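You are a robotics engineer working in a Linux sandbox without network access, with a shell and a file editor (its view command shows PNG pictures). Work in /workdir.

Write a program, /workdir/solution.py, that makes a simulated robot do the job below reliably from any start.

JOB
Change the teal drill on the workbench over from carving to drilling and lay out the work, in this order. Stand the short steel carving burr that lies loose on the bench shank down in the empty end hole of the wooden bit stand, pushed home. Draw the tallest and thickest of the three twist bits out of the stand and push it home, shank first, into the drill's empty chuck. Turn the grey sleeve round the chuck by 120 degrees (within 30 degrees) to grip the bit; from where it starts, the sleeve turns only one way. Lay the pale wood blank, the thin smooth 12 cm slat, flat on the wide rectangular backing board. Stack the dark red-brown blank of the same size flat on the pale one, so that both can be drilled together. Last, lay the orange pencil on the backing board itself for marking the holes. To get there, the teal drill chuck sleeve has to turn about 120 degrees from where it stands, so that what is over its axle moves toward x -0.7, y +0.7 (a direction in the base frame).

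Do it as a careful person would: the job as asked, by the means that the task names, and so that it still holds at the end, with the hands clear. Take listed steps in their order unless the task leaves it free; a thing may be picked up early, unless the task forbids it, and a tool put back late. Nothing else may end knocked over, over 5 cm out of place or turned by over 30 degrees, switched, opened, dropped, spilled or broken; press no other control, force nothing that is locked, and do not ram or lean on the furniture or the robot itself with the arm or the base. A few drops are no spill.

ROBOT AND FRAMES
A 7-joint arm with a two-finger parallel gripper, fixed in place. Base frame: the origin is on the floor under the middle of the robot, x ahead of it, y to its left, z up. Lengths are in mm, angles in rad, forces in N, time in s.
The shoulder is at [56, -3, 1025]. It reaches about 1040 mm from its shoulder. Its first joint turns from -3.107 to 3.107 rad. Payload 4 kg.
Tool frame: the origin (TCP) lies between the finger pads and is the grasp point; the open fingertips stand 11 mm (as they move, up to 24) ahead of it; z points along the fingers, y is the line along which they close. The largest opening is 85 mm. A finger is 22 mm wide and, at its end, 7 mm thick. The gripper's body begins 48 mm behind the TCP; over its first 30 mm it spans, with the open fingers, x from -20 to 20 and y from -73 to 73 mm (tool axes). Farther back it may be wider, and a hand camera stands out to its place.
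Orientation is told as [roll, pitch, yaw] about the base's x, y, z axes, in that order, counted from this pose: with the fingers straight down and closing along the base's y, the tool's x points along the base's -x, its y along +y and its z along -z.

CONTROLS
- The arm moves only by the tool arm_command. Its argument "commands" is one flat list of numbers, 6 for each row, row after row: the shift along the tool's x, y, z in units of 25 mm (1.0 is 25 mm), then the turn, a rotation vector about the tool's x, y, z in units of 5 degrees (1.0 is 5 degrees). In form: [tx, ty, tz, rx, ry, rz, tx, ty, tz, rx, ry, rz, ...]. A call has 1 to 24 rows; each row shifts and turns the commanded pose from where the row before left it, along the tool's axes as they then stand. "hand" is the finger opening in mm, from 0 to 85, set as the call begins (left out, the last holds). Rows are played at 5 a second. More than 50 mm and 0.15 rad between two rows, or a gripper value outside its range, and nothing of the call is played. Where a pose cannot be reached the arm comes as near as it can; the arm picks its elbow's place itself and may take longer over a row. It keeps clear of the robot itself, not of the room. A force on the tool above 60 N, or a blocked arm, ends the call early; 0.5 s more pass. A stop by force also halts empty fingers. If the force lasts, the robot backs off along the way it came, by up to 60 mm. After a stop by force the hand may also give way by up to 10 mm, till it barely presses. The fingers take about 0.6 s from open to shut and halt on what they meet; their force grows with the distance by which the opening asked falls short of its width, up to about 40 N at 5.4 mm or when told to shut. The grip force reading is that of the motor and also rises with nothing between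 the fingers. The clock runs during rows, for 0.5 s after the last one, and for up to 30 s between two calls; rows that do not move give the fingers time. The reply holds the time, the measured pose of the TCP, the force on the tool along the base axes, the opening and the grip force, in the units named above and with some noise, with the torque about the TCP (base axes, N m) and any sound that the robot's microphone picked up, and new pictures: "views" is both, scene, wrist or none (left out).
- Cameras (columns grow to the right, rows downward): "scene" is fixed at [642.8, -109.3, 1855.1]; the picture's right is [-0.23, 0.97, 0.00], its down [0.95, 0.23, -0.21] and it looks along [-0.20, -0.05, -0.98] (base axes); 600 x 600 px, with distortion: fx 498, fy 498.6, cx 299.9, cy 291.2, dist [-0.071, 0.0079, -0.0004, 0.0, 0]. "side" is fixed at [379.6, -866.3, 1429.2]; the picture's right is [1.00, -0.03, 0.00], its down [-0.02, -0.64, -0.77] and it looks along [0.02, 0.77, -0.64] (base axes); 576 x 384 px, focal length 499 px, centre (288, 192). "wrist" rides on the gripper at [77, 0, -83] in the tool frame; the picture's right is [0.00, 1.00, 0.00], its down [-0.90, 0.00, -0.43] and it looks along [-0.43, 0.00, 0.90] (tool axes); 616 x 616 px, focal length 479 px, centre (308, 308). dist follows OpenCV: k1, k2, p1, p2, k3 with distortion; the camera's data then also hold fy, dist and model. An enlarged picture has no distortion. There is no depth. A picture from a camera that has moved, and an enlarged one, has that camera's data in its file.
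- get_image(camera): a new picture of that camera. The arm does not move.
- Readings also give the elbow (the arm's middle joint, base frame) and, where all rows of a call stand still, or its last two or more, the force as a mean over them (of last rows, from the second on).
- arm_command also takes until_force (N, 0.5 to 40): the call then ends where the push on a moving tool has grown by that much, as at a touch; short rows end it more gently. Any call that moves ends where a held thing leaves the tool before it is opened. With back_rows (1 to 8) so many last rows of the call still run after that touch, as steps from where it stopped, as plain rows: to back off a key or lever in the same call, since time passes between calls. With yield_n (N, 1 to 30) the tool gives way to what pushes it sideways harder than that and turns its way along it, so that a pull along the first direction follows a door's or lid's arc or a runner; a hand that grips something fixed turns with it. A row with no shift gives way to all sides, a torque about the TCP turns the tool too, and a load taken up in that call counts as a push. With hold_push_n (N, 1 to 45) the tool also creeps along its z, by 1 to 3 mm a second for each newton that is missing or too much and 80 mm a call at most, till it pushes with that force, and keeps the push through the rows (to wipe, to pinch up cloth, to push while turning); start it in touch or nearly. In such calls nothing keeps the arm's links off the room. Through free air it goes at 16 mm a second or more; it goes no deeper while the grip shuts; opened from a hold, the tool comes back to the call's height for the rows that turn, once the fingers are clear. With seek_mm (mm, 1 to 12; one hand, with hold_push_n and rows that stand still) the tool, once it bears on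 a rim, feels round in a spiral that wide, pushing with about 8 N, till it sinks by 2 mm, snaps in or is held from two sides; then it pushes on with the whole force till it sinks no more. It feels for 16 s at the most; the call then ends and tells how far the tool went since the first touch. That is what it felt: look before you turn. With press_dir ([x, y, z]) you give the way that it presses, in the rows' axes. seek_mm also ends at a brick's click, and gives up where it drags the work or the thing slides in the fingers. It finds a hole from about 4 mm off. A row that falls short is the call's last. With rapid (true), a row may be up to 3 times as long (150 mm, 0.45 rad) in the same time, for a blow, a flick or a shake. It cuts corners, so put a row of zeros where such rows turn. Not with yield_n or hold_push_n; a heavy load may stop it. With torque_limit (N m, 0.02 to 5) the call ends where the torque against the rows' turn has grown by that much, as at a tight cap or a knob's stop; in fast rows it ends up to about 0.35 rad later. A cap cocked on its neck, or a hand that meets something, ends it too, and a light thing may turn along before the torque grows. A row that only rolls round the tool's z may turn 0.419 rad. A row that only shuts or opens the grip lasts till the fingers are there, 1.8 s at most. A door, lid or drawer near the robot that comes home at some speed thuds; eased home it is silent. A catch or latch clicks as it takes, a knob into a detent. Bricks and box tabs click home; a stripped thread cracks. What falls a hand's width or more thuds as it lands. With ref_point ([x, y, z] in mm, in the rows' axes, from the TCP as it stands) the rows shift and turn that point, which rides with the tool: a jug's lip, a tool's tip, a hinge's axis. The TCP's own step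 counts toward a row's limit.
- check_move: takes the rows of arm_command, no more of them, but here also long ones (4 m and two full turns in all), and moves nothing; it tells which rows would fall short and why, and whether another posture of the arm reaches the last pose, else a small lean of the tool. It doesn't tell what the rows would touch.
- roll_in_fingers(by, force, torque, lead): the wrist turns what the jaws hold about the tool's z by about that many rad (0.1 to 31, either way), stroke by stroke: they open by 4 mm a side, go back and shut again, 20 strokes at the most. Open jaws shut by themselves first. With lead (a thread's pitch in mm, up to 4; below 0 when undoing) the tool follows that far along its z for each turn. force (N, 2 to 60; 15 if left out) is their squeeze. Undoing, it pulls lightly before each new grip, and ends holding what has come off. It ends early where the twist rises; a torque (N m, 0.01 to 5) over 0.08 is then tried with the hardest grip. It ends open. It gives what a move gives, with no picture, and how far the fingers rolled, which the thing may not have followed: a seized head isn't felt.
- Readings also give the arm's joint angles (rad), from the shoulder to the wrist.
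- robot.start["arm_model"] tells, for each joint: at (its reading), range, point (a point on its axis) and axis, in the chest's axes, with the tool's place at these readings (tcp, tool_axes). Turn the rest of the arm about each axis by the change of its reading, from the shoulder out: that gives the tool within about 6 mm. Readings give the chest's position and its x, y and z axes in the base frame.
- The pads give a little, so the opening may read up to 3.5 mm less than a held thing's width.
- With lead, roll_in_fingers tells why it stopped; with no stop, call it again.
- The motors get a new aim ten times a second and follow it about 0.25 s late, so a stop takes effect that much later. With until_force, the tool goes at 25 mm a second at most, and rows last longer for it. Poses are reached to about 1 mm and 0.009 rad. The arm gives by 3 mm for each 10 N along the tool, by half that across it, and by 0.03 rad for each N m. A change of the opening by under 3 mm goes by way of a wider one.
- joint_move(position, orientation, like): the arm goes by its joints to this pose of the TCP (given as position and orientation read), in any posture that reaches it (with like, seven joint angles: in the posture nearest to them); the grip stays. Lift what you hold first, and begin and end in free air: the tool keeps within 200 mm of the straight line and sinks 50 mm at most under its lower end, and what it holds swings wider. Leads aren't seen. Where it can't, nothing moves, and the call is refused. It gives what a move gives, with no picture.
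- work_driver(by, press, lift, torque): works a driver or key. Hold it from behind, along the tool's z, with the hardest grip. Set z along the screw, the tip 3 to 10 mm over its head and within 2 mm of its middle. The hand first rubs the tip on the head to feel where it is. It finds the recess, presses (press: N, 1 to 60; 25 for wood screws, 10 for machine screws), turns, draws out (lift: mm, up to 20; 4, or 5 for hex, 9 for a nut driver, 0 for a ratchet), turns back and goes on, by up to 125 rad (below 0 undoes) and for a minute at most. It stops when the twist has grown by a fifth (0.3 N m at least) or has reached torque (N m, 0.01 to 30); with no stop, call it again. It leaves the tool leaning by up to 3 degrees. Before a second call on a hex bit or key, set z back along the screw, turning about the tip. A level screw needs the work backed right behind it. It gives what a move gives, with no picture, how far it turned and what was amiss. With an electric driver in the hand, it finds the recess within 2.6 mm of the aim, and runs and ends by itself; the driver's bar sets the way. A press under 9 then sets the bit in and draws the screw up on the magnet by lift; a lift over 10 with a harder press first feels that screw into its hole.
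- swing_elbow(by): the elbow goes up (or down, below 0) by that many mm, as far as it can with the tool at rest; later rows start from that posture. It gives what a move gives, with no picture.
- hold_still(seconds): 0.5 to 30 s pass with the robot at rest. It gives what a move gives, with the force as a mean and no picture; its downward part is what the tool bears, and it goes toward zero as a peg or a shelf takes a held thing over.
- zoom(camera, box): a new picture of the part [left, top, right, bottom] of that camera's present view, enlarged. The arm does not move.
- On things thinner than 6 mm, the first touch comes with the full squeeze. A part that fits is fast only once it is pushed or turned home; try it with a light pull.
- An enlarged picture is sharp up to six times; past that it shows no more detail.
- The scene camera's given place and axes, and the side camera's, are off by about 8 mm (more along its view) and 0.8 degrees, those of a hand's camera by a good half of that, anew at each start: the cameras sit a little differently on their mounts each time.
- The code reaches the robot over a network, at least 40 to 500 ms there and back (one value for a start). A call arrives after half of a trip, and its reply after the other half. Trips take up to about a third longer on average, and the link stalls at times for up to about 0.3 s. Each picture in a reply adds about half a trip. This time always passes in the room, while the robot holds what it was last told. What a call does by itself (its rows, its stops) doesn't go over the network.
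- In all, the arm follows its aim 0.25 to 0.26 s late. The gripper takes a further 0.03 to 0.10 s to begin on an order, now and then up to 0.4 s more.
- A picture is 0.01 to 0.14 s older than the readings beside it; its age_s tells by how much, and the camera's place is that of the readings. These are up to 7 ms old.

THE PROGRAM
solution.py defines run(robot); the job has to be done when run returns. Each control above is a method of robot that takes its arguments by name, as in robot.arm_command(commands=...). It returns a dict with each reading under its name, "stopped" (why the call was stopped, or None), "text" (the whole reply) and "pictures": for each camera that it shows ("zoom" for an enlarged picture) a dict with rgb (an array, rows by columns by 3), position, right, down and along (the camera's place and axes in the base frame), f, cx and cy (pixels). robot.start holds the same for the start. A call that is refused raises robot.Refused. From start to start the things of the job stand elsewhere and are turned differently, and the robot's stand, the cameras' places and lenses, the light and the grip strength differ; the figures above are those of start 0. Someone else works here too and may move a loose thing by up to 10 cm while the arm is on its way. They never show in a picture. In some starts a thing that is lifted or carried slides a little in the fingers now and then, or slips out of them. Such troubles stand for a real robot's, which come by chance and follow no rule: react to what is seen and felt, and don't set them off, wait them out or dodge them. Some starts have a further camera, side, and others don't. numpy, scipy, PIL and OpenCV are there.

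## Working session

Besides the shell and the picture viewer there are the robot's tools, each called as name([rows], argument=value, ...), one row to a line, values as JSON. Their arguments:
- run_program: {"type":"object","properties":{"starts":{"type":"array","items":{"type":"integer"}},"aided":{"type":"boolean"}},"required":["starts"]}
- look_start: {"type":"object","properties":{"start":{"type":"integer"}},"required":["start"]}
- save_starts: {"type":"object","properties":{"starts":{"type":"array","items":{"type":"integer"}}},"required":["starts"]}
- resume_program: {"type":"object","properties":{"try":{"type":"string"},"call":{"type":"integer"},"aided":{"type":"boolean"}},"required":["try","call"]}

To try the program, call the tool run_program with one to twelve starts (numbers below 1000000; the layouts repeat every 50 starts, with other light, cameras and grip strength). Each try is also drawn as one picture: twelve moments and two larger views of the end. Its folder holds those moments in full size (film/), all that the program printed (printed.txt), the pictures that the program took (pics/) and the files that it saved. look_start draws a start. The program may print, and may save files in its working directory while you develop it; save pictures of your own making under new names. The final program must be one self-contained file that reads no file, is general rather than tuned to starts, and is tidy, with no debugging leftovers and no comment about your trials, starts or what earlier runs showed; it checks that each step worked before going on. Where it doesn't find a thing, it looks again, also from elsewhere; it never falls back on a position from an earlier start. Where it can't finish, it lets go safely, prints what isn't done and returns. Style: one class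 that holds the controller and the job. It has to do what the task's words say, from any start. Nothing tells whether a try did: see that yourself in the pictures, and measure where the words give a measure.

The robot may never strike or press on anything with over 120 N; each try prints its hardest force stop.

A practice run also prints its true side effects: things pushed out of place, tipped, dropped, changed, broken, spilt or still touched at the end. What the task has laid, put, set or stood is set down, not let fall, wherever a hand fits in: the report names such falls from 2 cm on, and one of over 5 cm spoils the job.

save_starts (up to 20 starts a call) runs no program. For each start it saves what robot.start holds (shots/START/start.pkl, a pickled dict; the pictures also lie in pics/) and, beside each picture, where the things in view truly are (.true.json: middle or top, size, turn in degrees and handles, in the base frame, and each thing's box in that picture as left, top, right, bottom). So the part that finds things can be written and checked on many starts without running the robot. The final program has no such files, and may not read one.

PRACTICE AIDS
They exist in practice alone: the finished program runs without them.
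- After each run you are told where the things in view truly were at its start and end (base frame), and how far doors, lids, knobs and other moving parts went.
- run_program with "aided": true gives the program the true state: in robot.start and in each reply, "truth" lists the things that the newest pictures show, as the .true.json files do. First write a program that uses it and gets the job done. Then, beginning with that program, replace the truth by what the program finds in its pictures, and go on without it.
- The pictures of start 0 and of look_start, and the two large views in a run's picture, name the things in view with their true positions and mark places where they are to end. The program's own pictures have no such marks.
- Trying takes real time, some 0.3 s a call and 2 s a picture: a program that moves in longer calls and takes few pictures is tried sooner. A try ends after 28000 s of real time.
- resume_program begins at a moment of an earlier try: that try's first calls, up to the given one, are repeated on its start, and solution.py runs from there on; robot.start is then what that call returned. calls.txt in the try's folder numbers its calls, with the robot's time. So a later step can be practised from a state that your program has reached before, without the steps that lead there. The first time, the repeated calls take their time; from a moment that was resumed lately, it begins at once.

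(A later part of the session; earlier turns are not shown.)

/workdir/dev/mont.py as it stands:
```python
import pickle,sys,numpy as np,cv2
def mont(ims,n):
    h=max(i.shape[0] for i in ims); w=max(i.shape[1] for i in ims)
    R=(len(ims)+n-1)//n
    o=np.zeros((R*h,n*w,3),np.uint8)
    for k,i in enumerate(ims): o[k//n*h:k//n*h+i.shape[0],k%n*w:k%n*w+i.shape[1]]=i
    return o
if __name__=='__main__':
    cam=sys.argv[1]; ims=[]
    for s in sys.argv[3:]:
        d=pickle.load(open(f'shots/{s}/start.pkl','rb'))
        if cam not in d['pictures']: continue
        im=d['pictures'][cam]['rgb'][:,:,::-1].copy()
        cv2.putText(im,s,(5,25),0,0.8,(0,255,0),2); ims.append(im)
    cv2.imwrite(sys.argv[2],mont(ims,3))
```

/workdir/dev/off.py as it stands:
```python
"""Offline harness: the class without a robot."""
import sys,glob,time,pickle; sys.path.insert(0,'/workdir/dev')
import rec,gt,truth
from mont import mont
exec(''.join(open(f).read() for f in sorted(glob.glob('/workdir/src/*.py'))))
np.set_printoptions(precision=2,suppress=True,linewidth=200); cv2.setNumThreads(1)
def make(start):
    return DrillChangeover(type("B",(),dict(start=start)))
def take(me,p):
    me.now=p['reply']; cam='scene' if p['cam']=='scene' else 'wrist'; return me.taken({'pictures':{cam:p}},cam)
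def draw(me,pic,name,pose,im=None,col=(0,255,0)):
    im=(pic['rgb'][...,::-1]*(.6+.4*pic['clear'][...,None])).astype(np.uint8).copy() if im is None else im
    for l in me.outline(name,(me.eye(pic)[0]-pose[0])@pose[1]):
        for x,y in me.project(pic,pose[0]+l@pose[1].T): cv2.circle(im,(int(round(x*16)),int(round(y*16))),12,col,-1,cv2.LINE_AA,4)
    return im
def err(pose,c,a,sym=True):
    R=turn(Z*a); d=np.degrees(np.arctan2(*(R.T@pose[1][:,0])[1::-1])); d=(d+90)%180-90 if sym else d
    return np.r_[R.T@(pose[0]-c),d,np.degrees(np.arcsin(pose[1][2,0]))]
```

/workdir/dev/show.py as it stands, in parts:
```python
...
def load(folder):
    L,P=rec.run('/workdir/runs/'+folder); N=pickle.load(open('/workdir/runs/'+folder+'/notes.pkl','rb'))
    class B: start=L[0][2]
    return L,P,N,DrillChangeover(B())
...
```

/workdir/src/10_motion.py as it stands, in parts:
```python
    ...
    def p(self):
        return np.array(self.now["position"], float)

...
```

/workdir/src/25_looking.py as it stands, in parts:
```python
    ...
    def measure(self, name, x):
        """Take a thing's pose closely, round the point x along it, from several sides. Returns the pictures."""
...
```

```bash
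cd /workdir; cat src/20_vision.py src/25_looking.py
```

```text
    # ------------------------------------------------------------------ pictures

    def taken(self, reply, camera):
        """A picture, with its colours as logarithms and the part that no finger hides."""
        picture = dict(reply["pictures"][camera], hand=None if camera == "scene" else self.R)
        picture["tone"] = np.log(picture["rgb"].astype(np.float32) + 8) @ self.OPPONENTS
        picture["clear"] = np.ones(picture["rgb"].shape[:2], np.float32)
        if camera != "scene":
            half, tip = self.now["width"] / 2, self.tip(self.now["width"]) + 1
            for side in (1, -1):
                finger = np.array([[x, side * (half + y), z] for x in (-12, 12)
                                   for y, z in ((0.5, tip), (9, tip), (25, 10), (25, -45), (0.5, -45))])
                corners = self.project(picture, self.p + finger @ self.R.T)
                cv2.fillConvexPoly(picture["clear"], cv2.convexHull(corners.astype(np.int32)), 0)
        return picture

    def snap(self, camera="wrist"):
        return self.taken(self.robot.get_image(camera=camera), camera)

    def enlarge(self, picture, place, size):
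        """A new, enlarged wrist picture of so many mm round a place in this one."""
        side = picture["rgb"].shape[0]
        half = np.clip(picture["f"] * size / 2 / np.linalg.norm(place - self.eye(picture)[0]), 52, side / 2)
        x, y = np.clip(self.project(picture, place), half, side - half)
        box = [int(edge) for edge in (x - half, y - half, x + half, y + half)]
        return self.taken(self.robot.zoom(camera="wrist", box=box), "zoom")

    def eye(self, picture):
        """The camera's pose, corrected for how the hand camera sits on its mount."""
        axes = np.column_stack([picture["right"], picture["down"], picture["along"]])
        if picture["hand"] is None:
            return picture["position"], axes
        shift, spin = self.mount.reshape(2, 3) @ picture["hand"].T
        return picture["position"] + shift, turn(spin / 300) @ axes

    def project(self, picture, points):
        position, axes = self.eye(picture)
        local = (points - position) @ axes
        xy = local[..., :2] / np.maximum(local[..., 2:], 1)
        if "dist" in picture:
            r2 = np.minimum((xy ** 2).sum(-1, keepdims=True), 2)
            xy = xy * (1 + picture["dist"][0] * r2 + picture["dist"][1] * r2 ** 2)
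        return xy * picture["f"] + [picture["cx"] - 0.5, picture["cy"] - 0.5]

    def on_bench(self, picture, pixels):
        position, axes = self.eye(picture)
        xy = (pixels - [picture["cx"] - 0.5, picture["cy"] - 0.5]) / picture["f"]
        rays = np.c_[xy, np.ones(len(xy))] @ axes.T
        return position + rays * (self.bench - position[2]) / rays[:, 2:]

    def sample(self, picture, layer, points):
        """The values of a layer of the picture at a 2D array of places."""
        return cv2.remap(layer, self.project(picture, points).astype(np.float32), None, cv2.INTER_LINEAR)

    def grid(self, middle, reach, pitch, height=0.0):
        x, y = np.meshgrid(*[np.arange(-reach, reach + pitch / 2, pitch)] * 2)
        return np.dstack([x + middle[0], y + middle[1], np.full(x.shape, self.bench + height)])

    def calibrate(self, pictures, middle):
        """Find the camera's seat and the bench's height that make the wood grain agree between views."""
        for pitch, levels in ((1.5, 2), (0.7, 1), (0.7, 0)):
            grid = self.grid(middle, 260, pitch)
            plans, masks, pairs = [], [], []
            for picture in pictures:
                grey = self.sample(picture, picture["tone"], grid)[..., 0]
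                grain = blur(grey, 1.2) - blur(grey, 5)
                plans.append(np.uint8(np.clip(128 + 50 * grain / np.sqrt(blur(grain ** 2, 10) + 1e-5), 0, 255)))
                masks.append(ndimage.minimum_filter(self.sample(picture, picture["clear"], grid) > 0.9, 31))
            for a, b in zip(*np.triu_indices(len(pictures), 1)):
                spots = cv2.goodFeaturesToTrack(plans[a], 120, 0.05, 12, mask=np.uint8(masks[a] & masks[b]),
                                                blockSize=15)
                if spots is None:
                    continue
                moved, found, error = cv2.calcOpticalFlowPyrLK(plans[a], plans[b], spots, None,
                                                               winSize=(27, 27), maxLevel=levels)
                good = (found[:, 0] > 0) & (error[:, 0] < 24)
                pairs.append([(pictures[i], self.project(pictures[i], grid[0, 0] + pitch * xy[good, 0] @ [X, Y]))
                              for i, xy in ((a, spots), (b, moved))])

            def misses(values):
                self.mount, self.bench = values[:6], values[6]
                pixels = np.concatenate([(self.project(b[0], self.on_bench(*a)) - b[1]).ravel() for a, b in pairs])
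                return np.r_[pixels / (1 + (pixels / pitch * 1.5) ** 2) ** 0.35, self.mount / 3]

            misses(least_squares(misses, np.r_[self.mount, self.bench]).x)

    # ------------------------------------------------------------ finding things

    def edges(self, tone, faint):
        """Edge strength (0 to 1) times the cosine and sine of twice the edge's normal, and the gradient."""
        gx, gy = (cv2.Sobel(tone * np.float32([1, 2, 2]), -1, *order) / 8 for order in ((1, 0), (0, 1)))
        xx, yy, xy = (gx * gx).sum(-1), (gy * gy).sum(-1), (gx * gy).sum(-1)
        return np.dstack([xx - yy, 2 * xy]) / (xx + yy + faint ** 2)[..., None], np.sqrt(xx + yy)

    def against_bench(self, picture, grid, window):
        """Colours on a grid as shares of the bench's colour round there."""
        middle = len(grid) // 2
        coarser = np.linalg.norm(np.diff(self.project(picture, grid[middle, middle:middle + 2]), axis=0))
        rgb = blur(picture["rgb"].astype(np.float32) + 8, 0.3 * coarser)
        bench = np.median(rgb[::8, ::8][picture["clear"][::8, ::8] > 0], axis=0)
        clear = self.sample(picture, picture["clear"], grid)[..., None] > 0.99
        plan = np.where(clear, self.sample(picture, rgb, grid), bench) / bench
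        for bright in (1, 0):       # a channel that is burnt out follows the next one
            burnt = plan[..., bright] * bench[bright] > 245
            plan[burnt, bright] = plan[burnt, bright:bright + 2].max(-1)
        step = max(1, int(window / 9))
        around = ndimage.median_filter(plan[step // 2::step, step // 2::step], (9, 9, 1))
        around = cv2.resize(around, plan.shape[:2])
        light = around.mean(-1, keepdims=True)
        shares = plan / np.clip(light, 0.55, 1.6) / np.clip(around / light, 0.97, 1.03)
        return (shares - 1) @ self.OPPONENTS, clear

    def height(self, name):
        """How high a thing's pose is over what it rests on."""
        return self.SIZES[name][2] / (1 if name in self.SLABS else 2)

    def search(self, picture, name, middle, reach):
        """(score, pose) of the places in a picture that look most like a thing, the best first."""
        good, parts = self.LOOKS[name]
        length, width = sum(part[0] for part in parts), parts[-1][1]
        pitch = np.clip(np.mean([part[1] for part in parts]) / 15, 2, 4)
        grid = self.grid(middle, reach, pitch, self.height(name))
        tone, clear = self.against_bench(picture, grid, (3 * width + 40) / pitch)
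        edges, rough = self.edges(tone, 0.025)
        look, edges, size = np.dstack([tone, rough]) * clear, edges * clear, len(grid)
        finds = []
        for angle in np.arange(0, np.pi * (1 if parts[0] == parts[-1] else 2), 3 * pitch / min(length, 18 * width)):
            warp = cv2.getRotationMatrix2D(((size - 1) / 2,) * 2, angle / DEG, 1)
            colours = cv2.warpAffine(look, warp, (size, size))
            across = cv2.warpAffine(edges @ np.float32([np.cos(2 * angle), np.sin(2 * angle)]), warp, (size, size))
            boxes = {}

            def box(colour, long, wide, x, y):
                key = colour, int(long / pitch) | 1, int(wide / pitch) | 1
                if key not in boxes and colour:
                    usual, spread = np.float32(self.COLOURS[colour])
                    off = (cv2.blur(colours, key[1:]) - usual) / spread
                    boxes[key] = 1 / (1 + off ** 2 @ np.full(4, 0.25, np.float32))
                elif key not in boxes:
                    boxes[key] = cv2.blur(across, key[1:])
                return np.roll(boxes[key], (-round(y / pitch), -round(x / pitch)), (0, 1))

            inside, outside, rim, x = [], [], [], -length / 2
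            for long, wide, colour in parts:
                inside.append(box(colour, 0.8 * long, 0.7 * wide, x + long / 2, 0))
                for side in (1, -1):
                    outside.append(box("bench", long, 10, x + long / 2, side * (wide / 2 + 12)))
                    rim.append(-box(None, long, 0, x + long / 2, side * wide / 2))
                x += long
            for side in (1, -1) if parts[0] == parts[-1] else (1,):
                outside.append(box("bench", 16, 0.7 * width, side * (length / 2 + 18), 0))
                if width > 40:
                    rim.append(box(None, 0, 0.8 * width, side * length / 2, 0))
            score = (np.min(inside, 0) + np.mean(inside, 0)) / 2 * np.mean(outside, 0) * np.mean(rim, 0) / good
            for row, column in np.argwhere((score == cv2.dilate(score, np.ones((15, 15)))) & (score > 0.15)):
                place = grid[0, 0] + pitch * (cv2.invertAffineTransform(warp) @ [column, row, 1]) @ [X, Y]
                finds.append((score[row, column], (place, turn(Z * angle))))
        best = []
        for score, pose in sorted(finds, key=lambda find: -find[0]):
            if len(best) < 4 and all(np.linalg.norm(pose[0] - other[0]) > 50 for _, other in best):
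                best.append((score, pose))
        return best

    def outline(self, name, eye):
        """The lines that a thing shows to an eye, all in the thing's frame (x along it)."""
        arc = np.linspace(-1, 1, 13)[:, None]
        if name in self.SLABS:
            corners = self.SIZES[name] * np.array([[1, 1, 0], [-1, 1, 0], [-1, -1, 0], [1, -1, 0]]) / 2
            lines = [np.linspace(corners[i - 1], corners[i], 17) for i in range(4)]
            ring = self.HOLE_RADIUS * (np.cos(np.pi * arc) * X + np.sin(np.pi * arc) * Y)
            return lines + [ring + X * x for x in self.HOLES if name == "stand"]
        profile, rings = self.ROUNDS[name]
        near = unit(eye * [0, 1, 1])
        side = np.cross(X, near)
        x = np.linspace(profile[0][0], profile[-1][0], 41)[:, None]
        r = np.interp(x, *np.transpose(profile))
        cos = np.clip((r + np.gradient(r, x[:, 0], axis=0) * (eye[0] - x)) / (eye @ near), -1, 1)
        lines = [x * X + r * (cos * near + sign * np.sqrt(1 - cos ** 2) * side) for sign in (1, -1)]
        return lines + [x * X + r * (np.cos(1.2 * arc) * near + np.sin(1.2 * arc) * side) for x, r in rings]

    def fit(self, pictures, name, pose, spread, pivot=0.0):
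        """Shift and turn a thing till its outline lies on the pictures' edges. Returns (score, pose).

        The spread tells how unsure the pose is: mm along the thing's axes, then degrees about
        these axes through the pivot, a place along the thing.
        """
        def varied(values):
            change = values * spread
            axes = pose[1] @ turn(change[..., 3:] * DEG)
            return along(pose, pivot) + change[..., :3] @ pose[1].T - axes[..., 0] * pivot, axes

        sharp = [np.dstack([self.edges(blur(picture["tone"], 0.8), 0.03)[0], np.ones_like(picture["clear"])])
                 * cv2.erode(picture["clear"], np.ones((5, 5)))[..., None] for picture in pictures]
        draws, mean, scatter = np.random.default_rng(0), np.zeros(6), np.eye(6)
        best = pose
        for softness in (4, 2, 1):
            layers = [blur(layer, softness) for layer in sharp]
            outlines = [self.outline(name, (self.eye(picture)[0] - best[0]) @ best[1]) for picture in pictures]
            for _ in range(5):
                values = mean + draws.standard_normal((700, 6)) @ np.linalg.cholesky(scatter).T
                places, turns = varied(values)
                agree, seen = 0, 0
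                for picture, layer, lines in zip(pictures, layers, outlines):
                    ends = np.concatenate([np.stack([line[:-1], line[1:]]) for line in lines], 1)
                    weights = np.concatenate([np.full(len(line) - 1, 1 / (len(line) - 1)) for line in lines])
                    a, b = (self.project(picture, places[:, None] + end @ turns.transpose(0, 2, 1)) for end in ends)
                    normal = 2 * np.arctan2(*(b - a).transpose(2, 0, 1)[::-1])
                    found = cv2.remap(layer, np.float32(a + b) / 2, None, cv2.INTER_LINEAR)
                    agree -= (found[..., 0] * np.cos(normal) + found[..., 1] * np.sin(normal)) @ weights / len(lines)
                    seen += found[..., 2] @ weights / len(lines)
                scores = agree / np.maximum(seen, 0.4 * len(pictures))
                elite = np.argsort(0.004 * (values ** 2).sum(1) - scores)[:50]
                mean, scatter = values[elite].mean(0), 1.5 * np.cov(values[elite].T) + 1e-4 * np.eye(6)
                best = varied(mean)
        return scores[elite].mean(), best

    def stub(self, picture, foot, way):
        """How far a thin rod is seen to stand out from a place, about along a direction."""
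        lengths = np.arange(0, 90, 0.5)
        side = unit(np.cross(way, foot - self.eye(picture)[0]))
        lines = foot + lengths[:, None] * (way + np.arange(-8, 9)[:, None, None] * DEG * side)
        left, middle, right = (self.sample(picture, blur(picture["tone"], 1.5), lines + side * y) for y in (-5.5, 0, 5.5))
        contrast = ((middle - left) * (middle - right)) @ [1, 4, 4]
        gain = np.cumsum(np.clip(contrast / 0.2 ** 2, 0, 1) - 0.6, axis=1)
        return lengths[gain.max(0).argmax()]

    # ------------------------------------------------------------------- looking

    def viewpoint(self, place, distance, azimuth, lean):
        """The hand's pose for a look at a place, the line of sight leaning so much from the vertical."""
        side, tilt = heading(azimuth), np.arcsin(-self.sight[0]) - lean
        R = frame(side * np.sin(tilt) - Z * np.cos(tilt), side)
        p, ray = place - R @ (self.lens + self.sight * distance), R @ self.sight
        return p + ray / ray[2] * max(0.0, self.bench + 130 - self.lowest(p, R)), R

    def look(self, place, distance, unlike=(), azimuths=range(0, 360, 20), leans=(0, 12, -12, 25, -25, -38)):
        """A wrist picture of a place, from where it is easy and unlike these other pictures."""
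        plans = []
        for azimuth, lean in product(azimuths, leans):
            p, R = self.viewpoint(place, distance, azimuth * DEG, lean * DEG)
            alike = sum(4 * max(0, 1 - between(R, other["hand"]) / 1.3)
                        + 3 * max(0, 1 - np.linalg.norm(R @ self.sight - other["along"]) / 0.45) for other in unlike)
            plans.append((alike + (0 if unlike else abs(lean) / 8), [(p, R)]))
        self.approach(*self.easiest(plans))
        self.grip(85)
        self.album.append(self.snap())
        return self.album[-1]

    def guesses(self, name):
        """Places at which to look for a thing, the likeliest first."""
        if name in self.last_seen:
            yield self.last_seen[name]
        scene = self.taken(self.robot.start, "scene")
        middle = scene["position"] + scene["along"] * (self.bench - scene["position"][2]) / scene["along"][2]
        work = [place for place, _ in self.things.values()]
        ahead, doubtful = bearing(np.mean(work or [middle], 0) - self.shoulder), []
        for aside in (60, -60) if name in self.last_seen else (0, 60, -60):
            if aside:
                place = self.shoulder * [1, 1, 0] + heading(ahead + aside * DEG) * 400 + Z * (self.bench + 330)
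                self.approach(*self.easiest([(0, [(place, frame(-Z, heading(a * DEG)))]) for a in range(0, 360, 30)]))
                scene = self.snap("scene")
            for score, (place, _) in self.search(scene, name, middle, 660):
                score /= 1 + (min([np.linalg.norm(place - other) for other in work], default=0) / 480) ** 6
                if score > 0.62:
                    yield place
                else:
                    doubtful.append((score, place))
        yield from (place for _, place in sorted(doubtful, key=lambda guess: -guess[0])[:6])
        for angle, reach in product((0, 30, -30, 60, -60), (600, 380)):
            yield self.shoulder * [1, 1, 0] + heading(ahead + angle * DEG) * reach + Z * self.bench

    def on_slab(self, name, place, margin=0.0):
        """Whether a place is over a slab, and so far from its edges."""
        local = (place - self.things[name][0]) @ self.things[name][1]
        return all(np.abs(local[:2]) < np.divide(self.SIZES[name][:2], 2) - margin)

    def support(self, name, place):
        """The height of what a thing at this place rests on."""
        under = self.SLABS[:self.SLABS.index(name)] if name in self.SLABS else self.SLABS
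        return max([self.things[other][0][2] for other in under
                    if other in self.things and self.on_slab(other, place)], default=self.bench)

    def sure(self, name):
        """The score that a thing's fit has to reach; a little less after each setback."""
        return self.SURE[name] * 0.95 ** self.setbacks

    def recognise(self, picture, name, place):
        """A thing's pose if this picture shows it near a place, else None."""
        poses = [self.things[name]] if name in self.things else []
        for likeness, (found, axes) in self.search(picture, name, place, 130 + self.SIZES[name][0] * 0.6)[:2]:
            eye, top = self.eye(picture)[0], self.support(name, found) + self.height(name)
            if likeness > 0.3:
                poses.append((eye + (found - eye) * (top - eye[2]) / (found[2] - eye[2]), axes))
        for place, axes in poses:
            if self.SIZES[name][1] > 20:
                fits = [self.fit([picture], name, (place, axes), (5, 4, 0, 0, 0, 3))]
            else:
                close = self.enlarge(picture, place, self.SIZES[name][0] + 30)
                fits = [self.fit([close], name, (place + axes[:, 1] * aside, axes @ turn(Z * flip)),
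                                 (6, 2, 0, 0, 0, 4)) for aside, flip in product((0, 4, -4), (0, np.pi))]
            score, pose = max(fits, key=lambda fit: fit[0])
            if score > self.sure(name):
                return pose
        return None

    def find(self, name):
        """Look for a thing till the wrist camera shows it, and return its pose."""
        tried = []
        for place in self.guesses(name):
            place = place * [1, 1, 0] + Z * self.bench
            if sum(np.linalg.norm(place - other) < 40 for other in tried) > 1:
                continue
            try:
                picture = self.look(place, 270 + self.SIZES[name][0] * 0.4,
                                    unlike=[self.album[-1]] if tried else ())
            except RuntimeError:
                continue
            tried.append(place)
            pose = self.recognise(picture, name, place)
            if pose:
                self.things[name], self.last_seen[name] = pose, pose[0]
                return pose
        self.things.pop(name, None)
        raise RuntimeError(f"the {name} is nowhere to be seen")

    def measure(self, name, x):
        """Take a thing's pose closely, round the point x along it, from several sides. Returns the pictures."""
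        pose = self.find(name)
        place, pictures, close = along(pose, x), [self.album[-1]], []
        for distance, aside in ((250, 0), (330, 50), (250, 0), (290, -50)):
            pictures.append(self.look(place + pose[1][:, 1] * aside, distance, unlike=pictures))
            close.append(self.enlarge(pictures[-1], place, 150))
        self.calibrate(self.album[-8:], place)
        _, pose = self.fit(pictures, name, pose, (4, 4, 2, 0, 0, 2))
        score, pose = self.fit(close, name, pose, (1, 1, 1, 0, 0, 1))
        if score < self.sure(name):
            raise RuntimeError(f"the pictures of the {name} disagree")
        self.things[name] = pose
        return pictures

    def watch(self, name):
        """Check from close by that a thing still lies where it was, and return its pose."""
        picture = self.snap()
        if name == "burr":
            picture = self.enlarge(picture, self.things[name][0], 70)
        score, (place, axes) = self.fit([picture], name, self.things[name], (0.5, 1.5, 1, 0, 0, 1.5))
        if score < self.sure(name):
            raise RuntimeError(f"the {name} is no longer where it was")
        self.things[name] = np.r_[place[:2], self.things[name][0][2]], axes
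        return self.things[name]

    def watch_load(self):
        """See whether the held thing has slid in the fingers, and keep how it sits now."""
        name, pose = self.held, compose(self.hand, self.seat)
        picture = self.snap()
        if name in ("burr", "bit"):
            picture = self.enlarge(picture, pose[0] if name == "burr" else along(pose, -28), 90)
        pivot, least = (Z * 18 - self.seat[0]) @ self.seat[1][:, 0], self.sure(name)
        for spread in self.SLIDES[name]:
            score, seen = self.fit([picture], "shank" if name == "bit" else name, pose, spread, pivot)
            if score > least:
                self.hold(name, compose(inverse(self.hand), seen))
                least = score + 0.08
```

```bash
cd /workdir; cat src/30_handling.py src/40_job.py
```

```text
    # ------------------------------------------------------------------ handling

    def grasp(self, name, side, pitch, x, skew=0):
        """The hand's pose in a lying thing's frame, with the fingertips down at its underside."""
        pitch = pitch * DEG
        R = turn(Z * skew * DEG) @ frame(side * X * np.sin(pitch) - Z * np.cos(pitch), side * X)
        low = -self.height(name) + self.PAD * abs(np.sin(pitch)) + 1.5 * (name in self.SLABS)
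        return X * x + Z * low - R[:, 2] * self.tip(self.SIZES[name][1]), R

    def take(self, name, uses):
        """Pick a lying thing up so that it can be used; uses(seat) gives the plans for that."""
        pose, width = self.find(name), self.SIZES[name][1]
        del self.things[name]
        sides, pitches, places, skews = self.GRIPS[name]
        plans = []
        for side, pitch, x in product(sides, pitches, places):
            seat = inverse(self.grasp(name, side, pitch, x))
            penalty = pitches.index(pitch) + abs(x - places[0]) / 15 + self.cheapest(uses(seat))[1]
            for skew in skews:
                opening = (width + 2 * self.PAD * abs(np.sin(skew * DEG))) / np.cos(skew * DEG) + 14
                grasp = self.grasp(name, side, pitch, x, skew)
                p, R = compose(pose, grasp)
                plans.append((penalty + abs(skew) / 3 + self.clash(p, R, opening), [(p + Z * 45, R), (p, R)],
                              grasp, seat, opening, skew))
        self.things[name] = pose
        poses, grasp, seat, opening, skew = self.easiest(plans)
        self.approach(poses)
        self.grip(opening)
        p, R = compose(self.watch(name), grasp)
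        if not self.move(p + Z * 4, R, step=5, until_force=4.0):
            self.balked.append((p, R))
            raise RuntimeError(f"the fingers met something beside the {name}")
        p, R = compose(self.watch(name), grasp)
        for squaring in (True, False) if skew else (False,):
            self.settle(p + Z * 4, R, within=1.0)
            if name in self.SLABS:
                self.move(p, until_force=3.0)
            else:
                self.feel(-Z * 8, 2.5)
            if squaring:    # a first grip only turns the thing square to the jaws
                self.grip(0)
                self.grip(width + 14)
        self.haven = self.aim
        self.close_on(name, seat)
        self.shift(Z * 50, step=12)

    def close_on(self, name, seat):
        width = self.SIZES[name][1]
        if not 0.7 * width < self.grip(0) < 1.15 * width + 1:
            raise RuntimeError(f"the fingers missed the {name}")
        self.hold(name, seat)

    def release(self):
        """Open the fingers a little, and return the thing's pose."""
        name, pose = self.held, compose(self.hand, self.seat)
        self.hold(None)
        self.grip(min(85, self.now["width"] + 12))
        return pose

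    def set_down(self, p, R):
        """Lower what is held to this pose of the hand till it rests. Tells whether it does."""
        return not self.move(p + Z * 4, R, step=5, until_force=3.0) or self.feel(-Z * 12, 3.0)

    def let_go(self):
        """Put down what is held, if anything, and take the hand up clear of the work."""
        if self.held:
            p, R = self.haven
            self.approach([(p + Z * 40, R), (p, R)])
            self.set_down(p, R)
            self.release()
        elif self.now["gripper_force"] > 5:
            self.grip(min(85, self.now["width"] + 12))
        self.rise()

    def alignments(self, name, seat, mouth, way, depths):
        """Plans for the hand with a rod's shank end at these depths in a hole, for each roll of the rod."""
        plans = []
        for roll in range(0, 360, 10):
            axes = turn(way * roll * DEG) @ frame(-way, X + Y + Z)[:, [2, 0, 1]]
            p, R = compose((mouth - way * self.SIZES[name][0] / 2, axes), inverse(seat))
            poses = [(p + way * depth, R) for depth in depths]
            plans.append((self.clash(*poses[-1], 20) + 3 * abs(R[2, 1]), poses))
        return plans

    def insert(self, mouth, way, depth, enough):
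        """Bring the held rod's shank into a hole, feeling round for it. Returns whether it touched the floor."""
        depths = (-22, 0, depth)
        self.approach(*self.easiest(self.alignments(self.held, self.seat, mouth, way, depths)))
        self.watch_load()
        poses, = self.easiest(self.alignments(self.held, self.seat, mouth, way, depths))
        self.approach(poses)
        p, R = poses[1]
        side = R[:, 1]
        back = 10.0
        for a, b in self.POKES:
            start = p + np.cross(way, side) * a + side * b
            self.settle(start - way * back, R)
            touched = self.feel(way * (back + depth), 2.5, step=1.0)
            sunk = (self.p - p) @ way
            for _ in range(6):
                if not touched or sunk < 7:
                    break
                self.shift(way * 0.5, rest=3)
                self.shift(np.clip(0.4 * (self.force - way * (self.force @ way)), -1, 1) - way * 1.5)
                touched = self.feel(way * (depth - sunk + 1), 5.0, step=0.5)
                before, sunk = sunk, (self.p - p) @ way
                if sunk >= enough and sunk < before + 1.5:
                    break
            if sunk >= enough:
                return touched
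            back = max(4.0 - sunk, 3.0)
            self.shift(-way * (sunk + back), step=5)
        raise RuntimeError(f"the {self.held} does not go into its hole")

    def layings(self, name, seat, spots):
        """Plans for the hand to lay a thing at one of these (penalty, pose) spots."""
        plans = []
        for penalty, spot in spots:
            for flip in (0, np.pi):
                p, R = compose((spot[0], spot[1] @ turn(Z * flip)), inverse(seat))
                plans.append((penalty + self.clash(p, R, self.SIZES[name][1] + 12), [(p + Z * 30, R), (p, R)]))
        return plans

    def lay(self, name, spots):
        """Lay a thing at one of these (penalty, pose) spots, and return where it is then seen."""
        self.take(name, lambda seat: self.layings(name, seat, spots))
        self.approach(*self.easiest(self.layings(name, self.seat, spots)))
        self.watch_load()
        poses, = self.easiest(self.layings(name, self.seat, spots))
        self.approach(poses)
        if not self.set_down(*poses[1]):
            raise RuntimeError(f"there is nothing under the {name} to lay it on")
        place, axes = self.release()
        self.rise()
        place[2] = self.support(name, place) + self.height(name)
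        self.things[name] = place, frame(Z, axes[:, 0])
        return self.find(name)

    # ------------------------------------------------------------------- the job

    def read_stand(self):
        """Look across the stand: the mouths of its holes, and how far something stands out of each."""
        pose = self.things["stand"]
        across = bearing(pose[1][:, 1]) / DEG + np.array([0, 12, -12, 180, 192, 168])
        picture = self.look(pose[0] + Z * 20, 260, azimuths=across, leans=(25, -25))
        score, pose = self.fit([picture], "stand", pose, (1, 1, 0, 0, 0, 0.5))
        if score < self.sure("stand"):
            raise RuntimeError("the stand is no longer where it was")
        stubs = [self.stub(picture, along(pose, x), Z) for x in self.HOLES]
        self.bulk["stand"] = [((x, 0, stub / 2), (6, 6, stub)) for x, stub in zip(self.HOLES, stubs) if stub > 40]
        return [along(self.things["stand"], x) for x in self.HOLES], stubs

    def press_burr(self):
        """Grip the burr where it stands in its hole and push it home. Tells whether it was there."""
        (p, R), self.at_hole = self.at_hole, None
        home = False
        for _ in range(3):
            self.grip(18)
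            self.approach([(p + Z * 6 + level(R[:, 2]) * 7, R)])
            if self.grip(0) < 4:
                break
            home = self.feel(-Z * 6, 6.0)
            if home:
                break
        self.grip(18)
        self.shift(Z * 10 - level(R[:, 2]) * 25, step=10)
        return home

    def stand_burr(self):
        if self.at_hole and self.press_burr():
            return
        for name in ("stand", "drill", "burr"):
            if name not in self.last_seen:
                self.find(name)
        self.measure("stand", 0)
        mouths, stubs = self.read_stand()
        mouth = mouths[0] if stubs[0] < stubs[-1] else mouths[-1]
        if not min(stubs[0], stubs[-1]) < 40 < sorted(stubs)[1]:
            raise RuntimeError("it is not clear which end hole is empty")
        self.take("burr", lambda seat: self.alignments("burr", seat, mouth, -Z, (-22, 11)))
        self.at_hole = self.easiest(self.alignments("burr", self.seat, mouth, -Z, (-22, 11)))[0][-1]
        self.insert(mouth, -Z, 11, 9)
        self.at_hole = self.aim
        self.release()
        if not self.press_burr():
            raise RuntimeError("the burr is not standing in its hole")

    def out_of_chuck(self):
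        """Measure the drill, and see how far a bit stands out of its chuck."""
        pictures = self.measure("drill", self.SLEEVE)
        drill = self.things["drill"]
        return np.median([self.stub(picture, along(drill, self.CHUCK_MOUTH), drill[1][:, 0]) for picture in pictures])

    def draw_bit(self, mouth, way, out):
        """Grip the bit that stands so far out of a hole near its tip, and draw it out."""
        depth, tilt = self.SIZES["bit"][0] - out, turn(Y * 130 * DEG)
        seat = Z * 17 - tilt[:, 0] * 35, tilt
        poses, = self.easiest(self.alignments("bit", seat, mouth, way, (-20, depth)))
        p, R = poses[-1]
        self.approach([(p + Z * 40, R), (p, R), poses[0]])
        self.grip(24)
        self.approach([(p + Z * 2, R)])
        self.settle(p, within=1.0)
        self.close_on("bit", seat)
        self.move(*poses[0], step=6)

    def chuck_bit(self):
        home = self.SIZES["bit"][0] - self.CHUCK_DEPTH
        out = self.out_of_chuck()
        if home - 15 < out < home + 2:
            return
        drill = self.things["drill"]
        mouth, way = along(drill, self.CHUCK_MOUTH), -drill[1][:, 0]
        if out > home:
            self.draw_bit(mouth, way, out)
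        else:
            if self.setbacks:
                self.measure("stand", 0)
            mouths, stubs = self.read_stand()
            if max(stubs) > self.SIZES["bit"][0] - self.HOLE_DEPTH - 4:
                self.draw_bit(mouths[np.argmax(stubs)], -Z, self.SIZES["bit"][0] - self.HOLE_DEPTH)
            else:
                self.take("bit", lambda seat: self.alignments("bit", seat, mouth, way, (-22, self.CHUCK_DEPTH)))
        floor = (mouth - way * 30) * [1, 1, 0] + Z * (self.bench + 13)
        self.haven = self.easiest(self.alignments("bit", self.seat, floor, way, (0,)))[0][0]
        if not self.insert(mouth, way, self.CHUCK_DEPTH + 9, self.CHUCK_DEPTH - 5):
            self.shift(-way * (self.CHUCK_DEPTH + 25), step=8)
            raise RuntimeError("the bit missed the chuck")
        self.release()
        self.shift(-self.R[:, 2] * 30, step=10)
        if not home - 15 < self.out_of_chuck() < home + 2:
            raise RuntimeError("the bit is not home in the chuck")

    def turn_sleeve(self):
        if self.setbacks:
            self.measure("drill", self.SLEEVE)
        drill, stroke = self.things["drill"], self.SLEEVE_TURN / 4
        middle, axis = along(drill, self.SLEEVE), -drill[1][:, 0]

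        def hand(pitch, roll):
            R = turn(axis * roll) @ frame(axis * np.sin(pitch) - Z * np.cos(pitch), axis)
            return middle - R[:, 2] * 12, R

        plans = []
        for pitch, roll in product(np.array([30, 45, 55]) * DEG, (0, -stroke / 2)):
            p, R = hand(pitch, roll)
            plans.append((2 * pitch + abs(roll), [(p + Z * 50, R), (p, R), hand(pitch, roll + stroke)], pitch, roll))
        poses, pitch, roll = self.easiest(plans)
        self.approach(poses)
        self.grip(56)
        self.approach([(poses[1][0] + Z * 2, poses[1][1])])
        while self.turned < self.SLEEVE_TURN - 8 * DEG:
            self.settle(*poses[1], within=1.0)
            if abs(self.grip(0) - self.SIZES["drill"][1]) > 4:
                raise RuntimeError("the fingers missed the sleeve")
            before = self.R
            free = self.move(*hand(pitch, roll + min(stroke, self.SLEEVE_TURN - self.turned)),
                             step=1.0, rest=1, torque_limit=0.8)
            self.turned += rotvec(self.R @ before.T) @ axis
            self.grip(54)
            if not free:
                self.balked.append(poses[-1])
                raise RuntimeError("the sleeve does not turn")
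        self.move(*poses[1], step=2)

    def well_on_board(self, name, pose, margin):
        """Whether a thing in this pose is so far inside the board's edges, and clear of the blanks."""
        rim = [pose[0] + pose[1] @ (self.SIZES[name] * np.array([x, y, 0]))
               for x in np.linspace(-0.5, 0.5, 7) for y in (-0.5, 0.5)]
        others = [other for other in ("pale blank", "dark blank") if other != name and other in self.things]
        return all(self.on_slab("board", point, margin)
                   and not any(self.on_slab(other, point, -margin) for other in others) for point in rim)

    def board_spots(self, name, yaws):
        """(penalty, pose) for the ways in which a thing may be laid on the board."""
        spots = []
        for x, y, yaw in product(range(-100, 101, 20), (0, 20, -20), yaws):
            pose = compose(self.things["board"], (np.array([x, y, self.height(name)]), turn(Z * yaw * DEG)))
            if self.well_on_board(name, pose, 15):
                spots.append((np.linalg.norm(pose[0] - self.shoulder) / 50 + abs(y) / 20 + abs(yaw) / 30, pose))
        return spots

    def lay_pale(self):
        self.find("board")
        for name in ("pencil", "dark blank"):
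            if name not in self.last_seen:
                self.find(name)
        pose = self.lay("pale blank", self.board_spots("pale blank", (0,)))
        if not self.well_on_board("pale blank", pose, 3):
            raise RuntimeError("the pale blank is not flat on the board")

    def stack_dark(self):
        if self.setbacks and not self.on_slab("pale blank", self.find("dark blank")[0], -25):
            self.find("pale blank")
        spot = compose(self.things["pale blank"], (Z * self.height("dark blank"), np.eye(3)))
        pose = self.lay("dark blank", [(0, spot)])
        if np.linalg.norm(pose[0] - spot[0]) > 6 or abs(pose[1][:, 0] @ spot[1][:, 1]) > 5 * DEG:
            raise RuntimeError("the dark blank is not square on the pale one")

    def lay_pencil(self):
        pose = self.lay("pencil", self.board_spots("pencil", (0, 20, -20, 40, -40)))
        if not self.well_on_board("pencil", pose, 3):
            raise RuntimeError("the pencil is not on the board")

    def attempt(self, step):
        """Do a step, beginning it afresh after a setback. Tells whether it is done."""
        for self.setbacks in range(self.TRIES):
            try:
                self.let_go()
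                step()
                return True
            except Exception as setback:
                print(f"{step.__name__}: {setback}")
        return False

    def run(self):
        steps = [(self.stand_burr, "stand the burr in the bit stand"),
                 (self.chuck_bit, "push the thick bit into the chuck"),
                 (self.turn_sleeve, "turn the sleeve"),
                 (self.lay_pale, "lay the pale blank on the board"),
                 (self.stack_dark, "stack the dark blank on the pale one"),
                 (self.lay_pencil, "lay the pencil on the board")]
        while steps and self.attempt(steps[0][0]):
            steps.pop(0)
        self.attempt(self.rise)
        print("Not done: " + "; ".join(words for _, words in steps) if steps else "The job is done.")


def run(robot):
    DrillChangeover(robot).run()
```

```bash
cd /workdir; cat dev/diag.py dev/show.py dev/st1.py dev/sub.py; ls runs; ls runs/* | head -80
```

```text
import pickle,time,traceback
np.set_printoptions(precision=1,suppress=True,linewidth=200)
OUT=open('diag.txt','w')
def say(*a): print(*a,file=OUT,flush=True)
class Spy:
    def __init__(s,robot): s.robot=robot; s.start=robot.start; s.Refused=robot.Refused; s.log=[('start',{},robot.start)]; s.T={}; s.upd(robot.start)
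    def upd(s,r):
        for t in r.get('truth',[]): s.T[t['name']]=dict(t,i=len(s.log)-1)
    def __getattr__(s,name):
        def f(**k):
            try: r=getattr(s.robot,name)(**k)
            except s.Refused as e:
                say('REFUSED',name,e); raise
            s.log.append((name,k,r)); s.upd(r)
            if 'position' in r:
                o={a:b for a,b in k.items() if a not in('commands','position','orientation','like')}
                snd=[l for l in r['text'].split('\n') if 'sound' in l.lower() or 'heard' in l.lower()]
                say(f"   #{len(s.log)-1} {r['time_s']} {name[:5]} {o or ''} {r['position']} F{r.get('mean force',r['contact_force'])} T{r['wrist_torque']} w{r['width']}/{r['gripper_force']}", (r['stopped'] or '')[:60], snd or '')
            else: say(f"   #{len(s.log)-1} {name} {k}")
            return r
        return f
    def save(s):
        out=[]
        for n,k,r in s.log:
            r=dict(r); r['pictures']={c:{a:b for a,b in p.items() if a!='rgb'} for c,p in r.get('pictures',{}).items()}
            out.append((n,k,r))
        pickle.dump(out,open('log.pkl','wb'))
TN={'burr':'carving burr','bit':'thick drill bit','pale blank':'pale wood blank','dark blank':'dark wood blank','pencil':'orange pencil','board':'backing board','drill':'teal drill chuck sleeve','stand':'fourth stand hole'}
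class Dev(DrillChangeover):
    notes=[]
    def miss(s,name,pose):
        t=s.robot.T.get(TN[name])
        if t is None: return 'no truth'
        c=np.array(t.get('centre',t.get('top')),float); p=pose[0]
        if name=='drill': p=along(pose,43)
        if name=='stand': p=min((along(pose,x)-Z*26 for x in (-42,42)),key=lambda q:np.linalg.norm(q-c))
        if 'blank' in name: p=p-pose[1][:,2]*9
        d=''
        if 'yaw' in t and name not in('burr','bit','stand'): d=' yaw %.1f tilt %s'%((bearing(pose[1][:,0])/DEG-t['yaw']+45)%90-45,t.get('tilt'))
        return '%s%s (#%d)'%((p-c)@pose[1],d,t['i'])
    def fit(s,pics,name,pose,spread,pivot=0.):
        sc,q=super().fit(pics,name,pose,spread,pivot); say('  fit',name,len(pics),spread,'%.2f'%sc,'moved',(q[0]-pose[0])@pose[1],rotvec(pose[1].T@q[1])/DEG)
        s.notes.append(('fit',len(s.robot.log)-1,name,pose,spread,sc,q,s.mount.copy(),s.bench)); return sc,q
    def search(s,pic,name,*a):
        t=time.process_time(); r=super().search(pic,name,*a); say('  search',name,'scene' if pic['hand'] is None else 'wrist',[(round(float(x),2),np.round(p[0][:2]).tolist()) for x,p in r],'%.0fs'%(time.process_time()-t)); return r
    def calibrate(s,*a):
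        super().calibrate(*a); say('CAL',s.mount,'%.1f'%s.bench)
    def find(s,name):
        say('find',name); p=super().find(name); say('FOUND',name,p[0],s.miss(name,p)); return p
    def measure(s,name,x):
        r=super().measure(name,x); say('MEASURED',name,s.miss(name,s.things[name])); return r
    def watch(s,name):
        p=super().watch(name); say('WATCH',name,s.miss(name,p)); return p
    def watch_load(s):
        old=s.seat; super().watch_load(); say('LOAD',s.held,'was',s.miss(s.held,compose(s.hand,old)),'' if old is s.seat else 'NOW '+s.miss(s.held,compose(s.hand,s.seat)))
    def stub(s,*a):
        r=super().stub(*a); say('  stub',r); return r
    def insert(s,*a):
        n=len(s.robot.log); r=super().insert(*a); say('INSERTED',r,'calls',len(s.robot.log)-n,'sunk %.1f'%((compose(s.hand,s.seat)[0]+a[1]*s.SIZES[s.held][0]/2-a[0])@a[1])); return r
    def attempt(s,step):
        def wrapped():
            say('STEP',step.__name__,s.setbacks)
            try: step()
            except Exception as e:
                say('SETBACK',step.__name__,e)
                if not isinstance(e,RuntimeError): say(traceback.format_exc())
                raise
        wrapped.__name__=step.__name__
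        return super().attempt(wrapped)
def run(robot):
    spy=Spy(robot); me=Dev(spy)
    try: me.run()
    finally: spy.save(); pickle.dump(me.notes,open('notes.pkl','wb')); print('calls',len(spy.log),'cpu %.0f'%time.process_time())
"""show.py run name index...: overlay logged fits"""
from off import *
def load(folder):
    L,P=rec.run('/workdir/runs/'+folder); N=pickle.load(open('/workdir/runs/'+folder+'/notes.pkl','rb'))
    class B: start=L[0][2]
    return L,P,N,DrillChangeover(B())
def pic_at(me,P,i):
    p=[q for q in P if q['i']<=i][-1]; return take(me,p)
if __name__=='__main__':
    ims=[]
    for arg in sys.argv[1:]:
        folder,name,idx=arg.split(':'); L,P,N,me=load(folder); F=[n for n in N if n[2]==name]
        for k in eval('[%s]'%idx):
            _,i,_,pose,spread,sc,q,me.mount,me.bench=F[k]; pic=pic_at(me,P,i)
            im=draw(me,pic,name,pose,col=(0,0,255)); im=draw(me,pic,name,q,im); im=cv2.resize(im,(600,600)); cv2.putText(im,'%s #%d %.2f'%(folder,i,sc),(5,20),0,.6,(0,255,255),2); ims.append(im)
    cv2.imwrite('/tmp/v/o.png',mont(ims,min(3,len(ims))))
from show import *
def stands(folder):
    L,P,N,me=load(folder); out=[]
    for n in N:
        _,i,name,pose,spread,sc,q,mount,bench=n
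        if name=='stand' and spread==(1,1,0,0,0,0.5): out.append((i,q,mount,bench))
    return L,P,me,out
if __name__=='__main__':
    ims=[]
    for a in sys.argv[1:]:
        f,k=a.split(':'); L,P,me,out=stands(f); i,q,me.mount,me.bench=out[int(k)]; pic=pic_at(me,P,i)
        im=pic['rgb'][...,::-1].copy(); c=me.project(pic,q[0]+Z*25).astype(int); x0,y0=np.clip(c-150,0,316)
        im=cv2.resize(im[y0:y0+300,x0:x0+300],(600,600),interpolation=cv2.INTER_CUBIC)
        for x in me.HOLES:
            s=me.stub(pic,along(q,x),Z); u=(me.project(pic,along(q,x)+Z*s)-[x0,y0])*2; cv2.circle(im,tuple(u.astype(int)),4,(0,0,255),1); cv2.putText(im,'%.0f'%s,tuple((u+[6,0]).astype(int)),0,.5,(0,0,255),1)
        cv2.putText(im,a,(5,20),0,.6,(0,255,255),2); ims.append(im)
    cv2.imwrite('/tmp/v/o.png',mont(ims,3))
def sub(f,a,b,n=1):
    s=open(f).read(); assert a in s,(f,a); open(f,'w').write(s.replace(a,b) if n==0 else s.replace(a,b,n))
H,T,M,V,L,D,J=['/workdir/src/'+x+'.py' for x in ('00_head','05_things','10_motion','20_vision','25_looking','30_handling','40_job')]
003_start2
004_start2
005_start2
006_start2
007_start2
008_start2
009_start0
009_start3
009_start36
009_start39
009_start4
009_start6
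010_start0
010_start3
010_start4
010_start6
011_start4
012_start4
013_start14
013_start17
013_start30
013_start39
013_start4
013_start7
014_start1
014_start2
014_start20
014_start22
014_start27
014_start31
014_start36
014_start37
014_start57
014_start80
runs/003_start2:
calls.txt
film
film.png
log.pkl
pics
printed.txt
solution.py

runs/004_start2:
calls.txt
film
film.png
log.pkl
pics
printed.txt
solution.py

runs/005_start2:
calls.txt
film
film.png
log.pkl
pics
printed.txt
solution.py

runs/006_start2:
calls.txt
film
film.png
log.pkl
pics
printed.txt
solution.py

runs/007_start2:
calls.txt
film
film.png
log.pkl
pics
printed.txt
solution.py

runs/008_start2:
calls.txt
film
film.png
log.pkl
pics
printed.txt
solution.py

runs/009_start0:
calls.txt
film
film.png
log.pkl
pics
printed.txt
solution.py

runs/009_start3:
calls.txt
film
film.png
log.pkl
pics
printed.txt
solution.py

runs/009_start36:
calls.txt
film
film.png
log.pkl
pics
printed.txt
solution.py
```

View /workdir/start0/pics/000_scene.png

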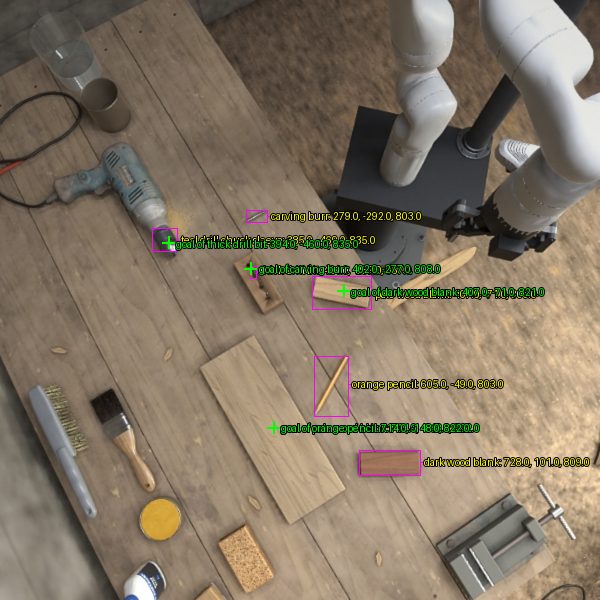

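```bash
cd /workdir/dev; cat off.py rec.py; mkdir -p /tmp/v; cat > st2.py <<'E'
from show import *
import glob,os
def views(folder):
    """the first measure('stand') pictures, and the read_stand pictures"""
    L,P,N,me=load(folder)
    fits=[n for n in N if n[2]=='stand']
    m=[n for n in fits if n[4]==(1,1,1,0,0,1)][0]
    _,i,_,_,_,sc,q,me.mount,me.bench=m
    ps=[p for p in P if p['i']<=i][-9:]
    reads=[[p for p in P if p['i']<=n[1]][-1] for n in fits if n[4]==(1,1,0,0,0,0.5)]
    return L,me,q,[take(me,p) for p in ps],[take(me,p) for p in reads]
if __name__=='__main__':
    ims=[]
    for f in sys.argv[1:]:
        L,me,q,ps,reads=views(f)
        for pic in ps[2::2]+reads[:1]:
            im=pic['rgb'][...,::-1].copy(); ims.append(cv2.resize(im,(380,380),interpolation=cv2.INTER_AREA))
    cv2.imwrite('/tmp/v/o.png',mont(ims,5))
E
OMP_NUM_THREADS=1 python3 st2.py 014_start22 014_start37 014_start2 014_start57
```

```text
"""Offline harness: the class without a robot."""
import sys,glob,time,pickle; sys.path.insert(0,'/workdir/dev')
import rec,gt,truth
from mont import mont
exec(''.join(open(f).read() for f in sorted(glob.glob('/workdir/src/*.py'))))
np.set_printoptions(precision=2,suppress=True,linewidth=200); cv2.setNumThreads(1)
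def make(start):
    return DrillChangeover(type("B",(),dict(start=start)))
def take(me,p):
    me.now=p['reply']; cam='scene' if p['cam']=='scene' else 'wrist'; return me.taken({'pictures':{cam:p}},cam)
def draw(me,pic,name,pose,im=None,col=(0,255,0)):
    im=(pic['rgb'][...,::-1]*(.6+.4*pic['clear'][...,None])).astype(np.uint8).copy() if im is None else im
    for l in me.outline(name,(me.eye(pic)[0]-pose[0])@pose[1]):
        for x,y in me.project(pic,pose[0]+l@pose[1].T): cv2.circle(im,(int(round(x*16)),int(round(y*16))),12,col,-1,cv2.LINE_AA,4)
    return im
def err(pose,c,a,sym=True):
    R=turn(Z*a); d=np.degrees(np.arctan2(*(R.T@pose[1][:,0])[1::-1])); d=(d+90)%180-90 if sym else d
    return np.r_[R.T@(pose[0]-c),d,np.degrees(np.arcsin(pose[1][2,0]))]
"""Load pictures + log of a run."""
import json,glob,pickle,re,cv2,numpy as np,os
def pic(f):
    d=json.load(open(f[:-4]+'.json')); d={k:(np.array(v) if isinstance(v,list) else v) for k,v in d.items()}
    d['rgb']=cv2.imread(f)[...,::-1].copy(); d['file']=f; return d
def run(folder):
    L=pickle.load(open(folder+'/log.pkl','rb'))
    files=sorted(glob.glob(folder+'/pics/*.png'))
    files=[f for f in files if re.match(r'\d\d\d_(wrist|zoom|scene|side)\.png',os.path.basename(f))]
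    P=[pic(f) for f in files]; out=[]
    for i,(n,k,r) in enumerate(L):
        for c,p in r.get('pictures',{}).items():
            for q in P:
                if 'i' not in q and q['file'].endswith(c+'.png') and np.allclose(q['position'],p['position'],atol=0.06) and abs(q['f']-p['f'])<0.06:
                    q['i']=i; q['cam']=k.get('camera',c); q['reply']=r if 'position' in r else [x[2] for x in L[:i] if 'position' in x[2]][-1]; q['logged']=p; out.append(q); break
    return L,out
def truth(L,i,name):
    for n,k,r in L[:i+1][::-1]:
        for t in r.get('truth',[]):
            if t['name']==name: return t
```

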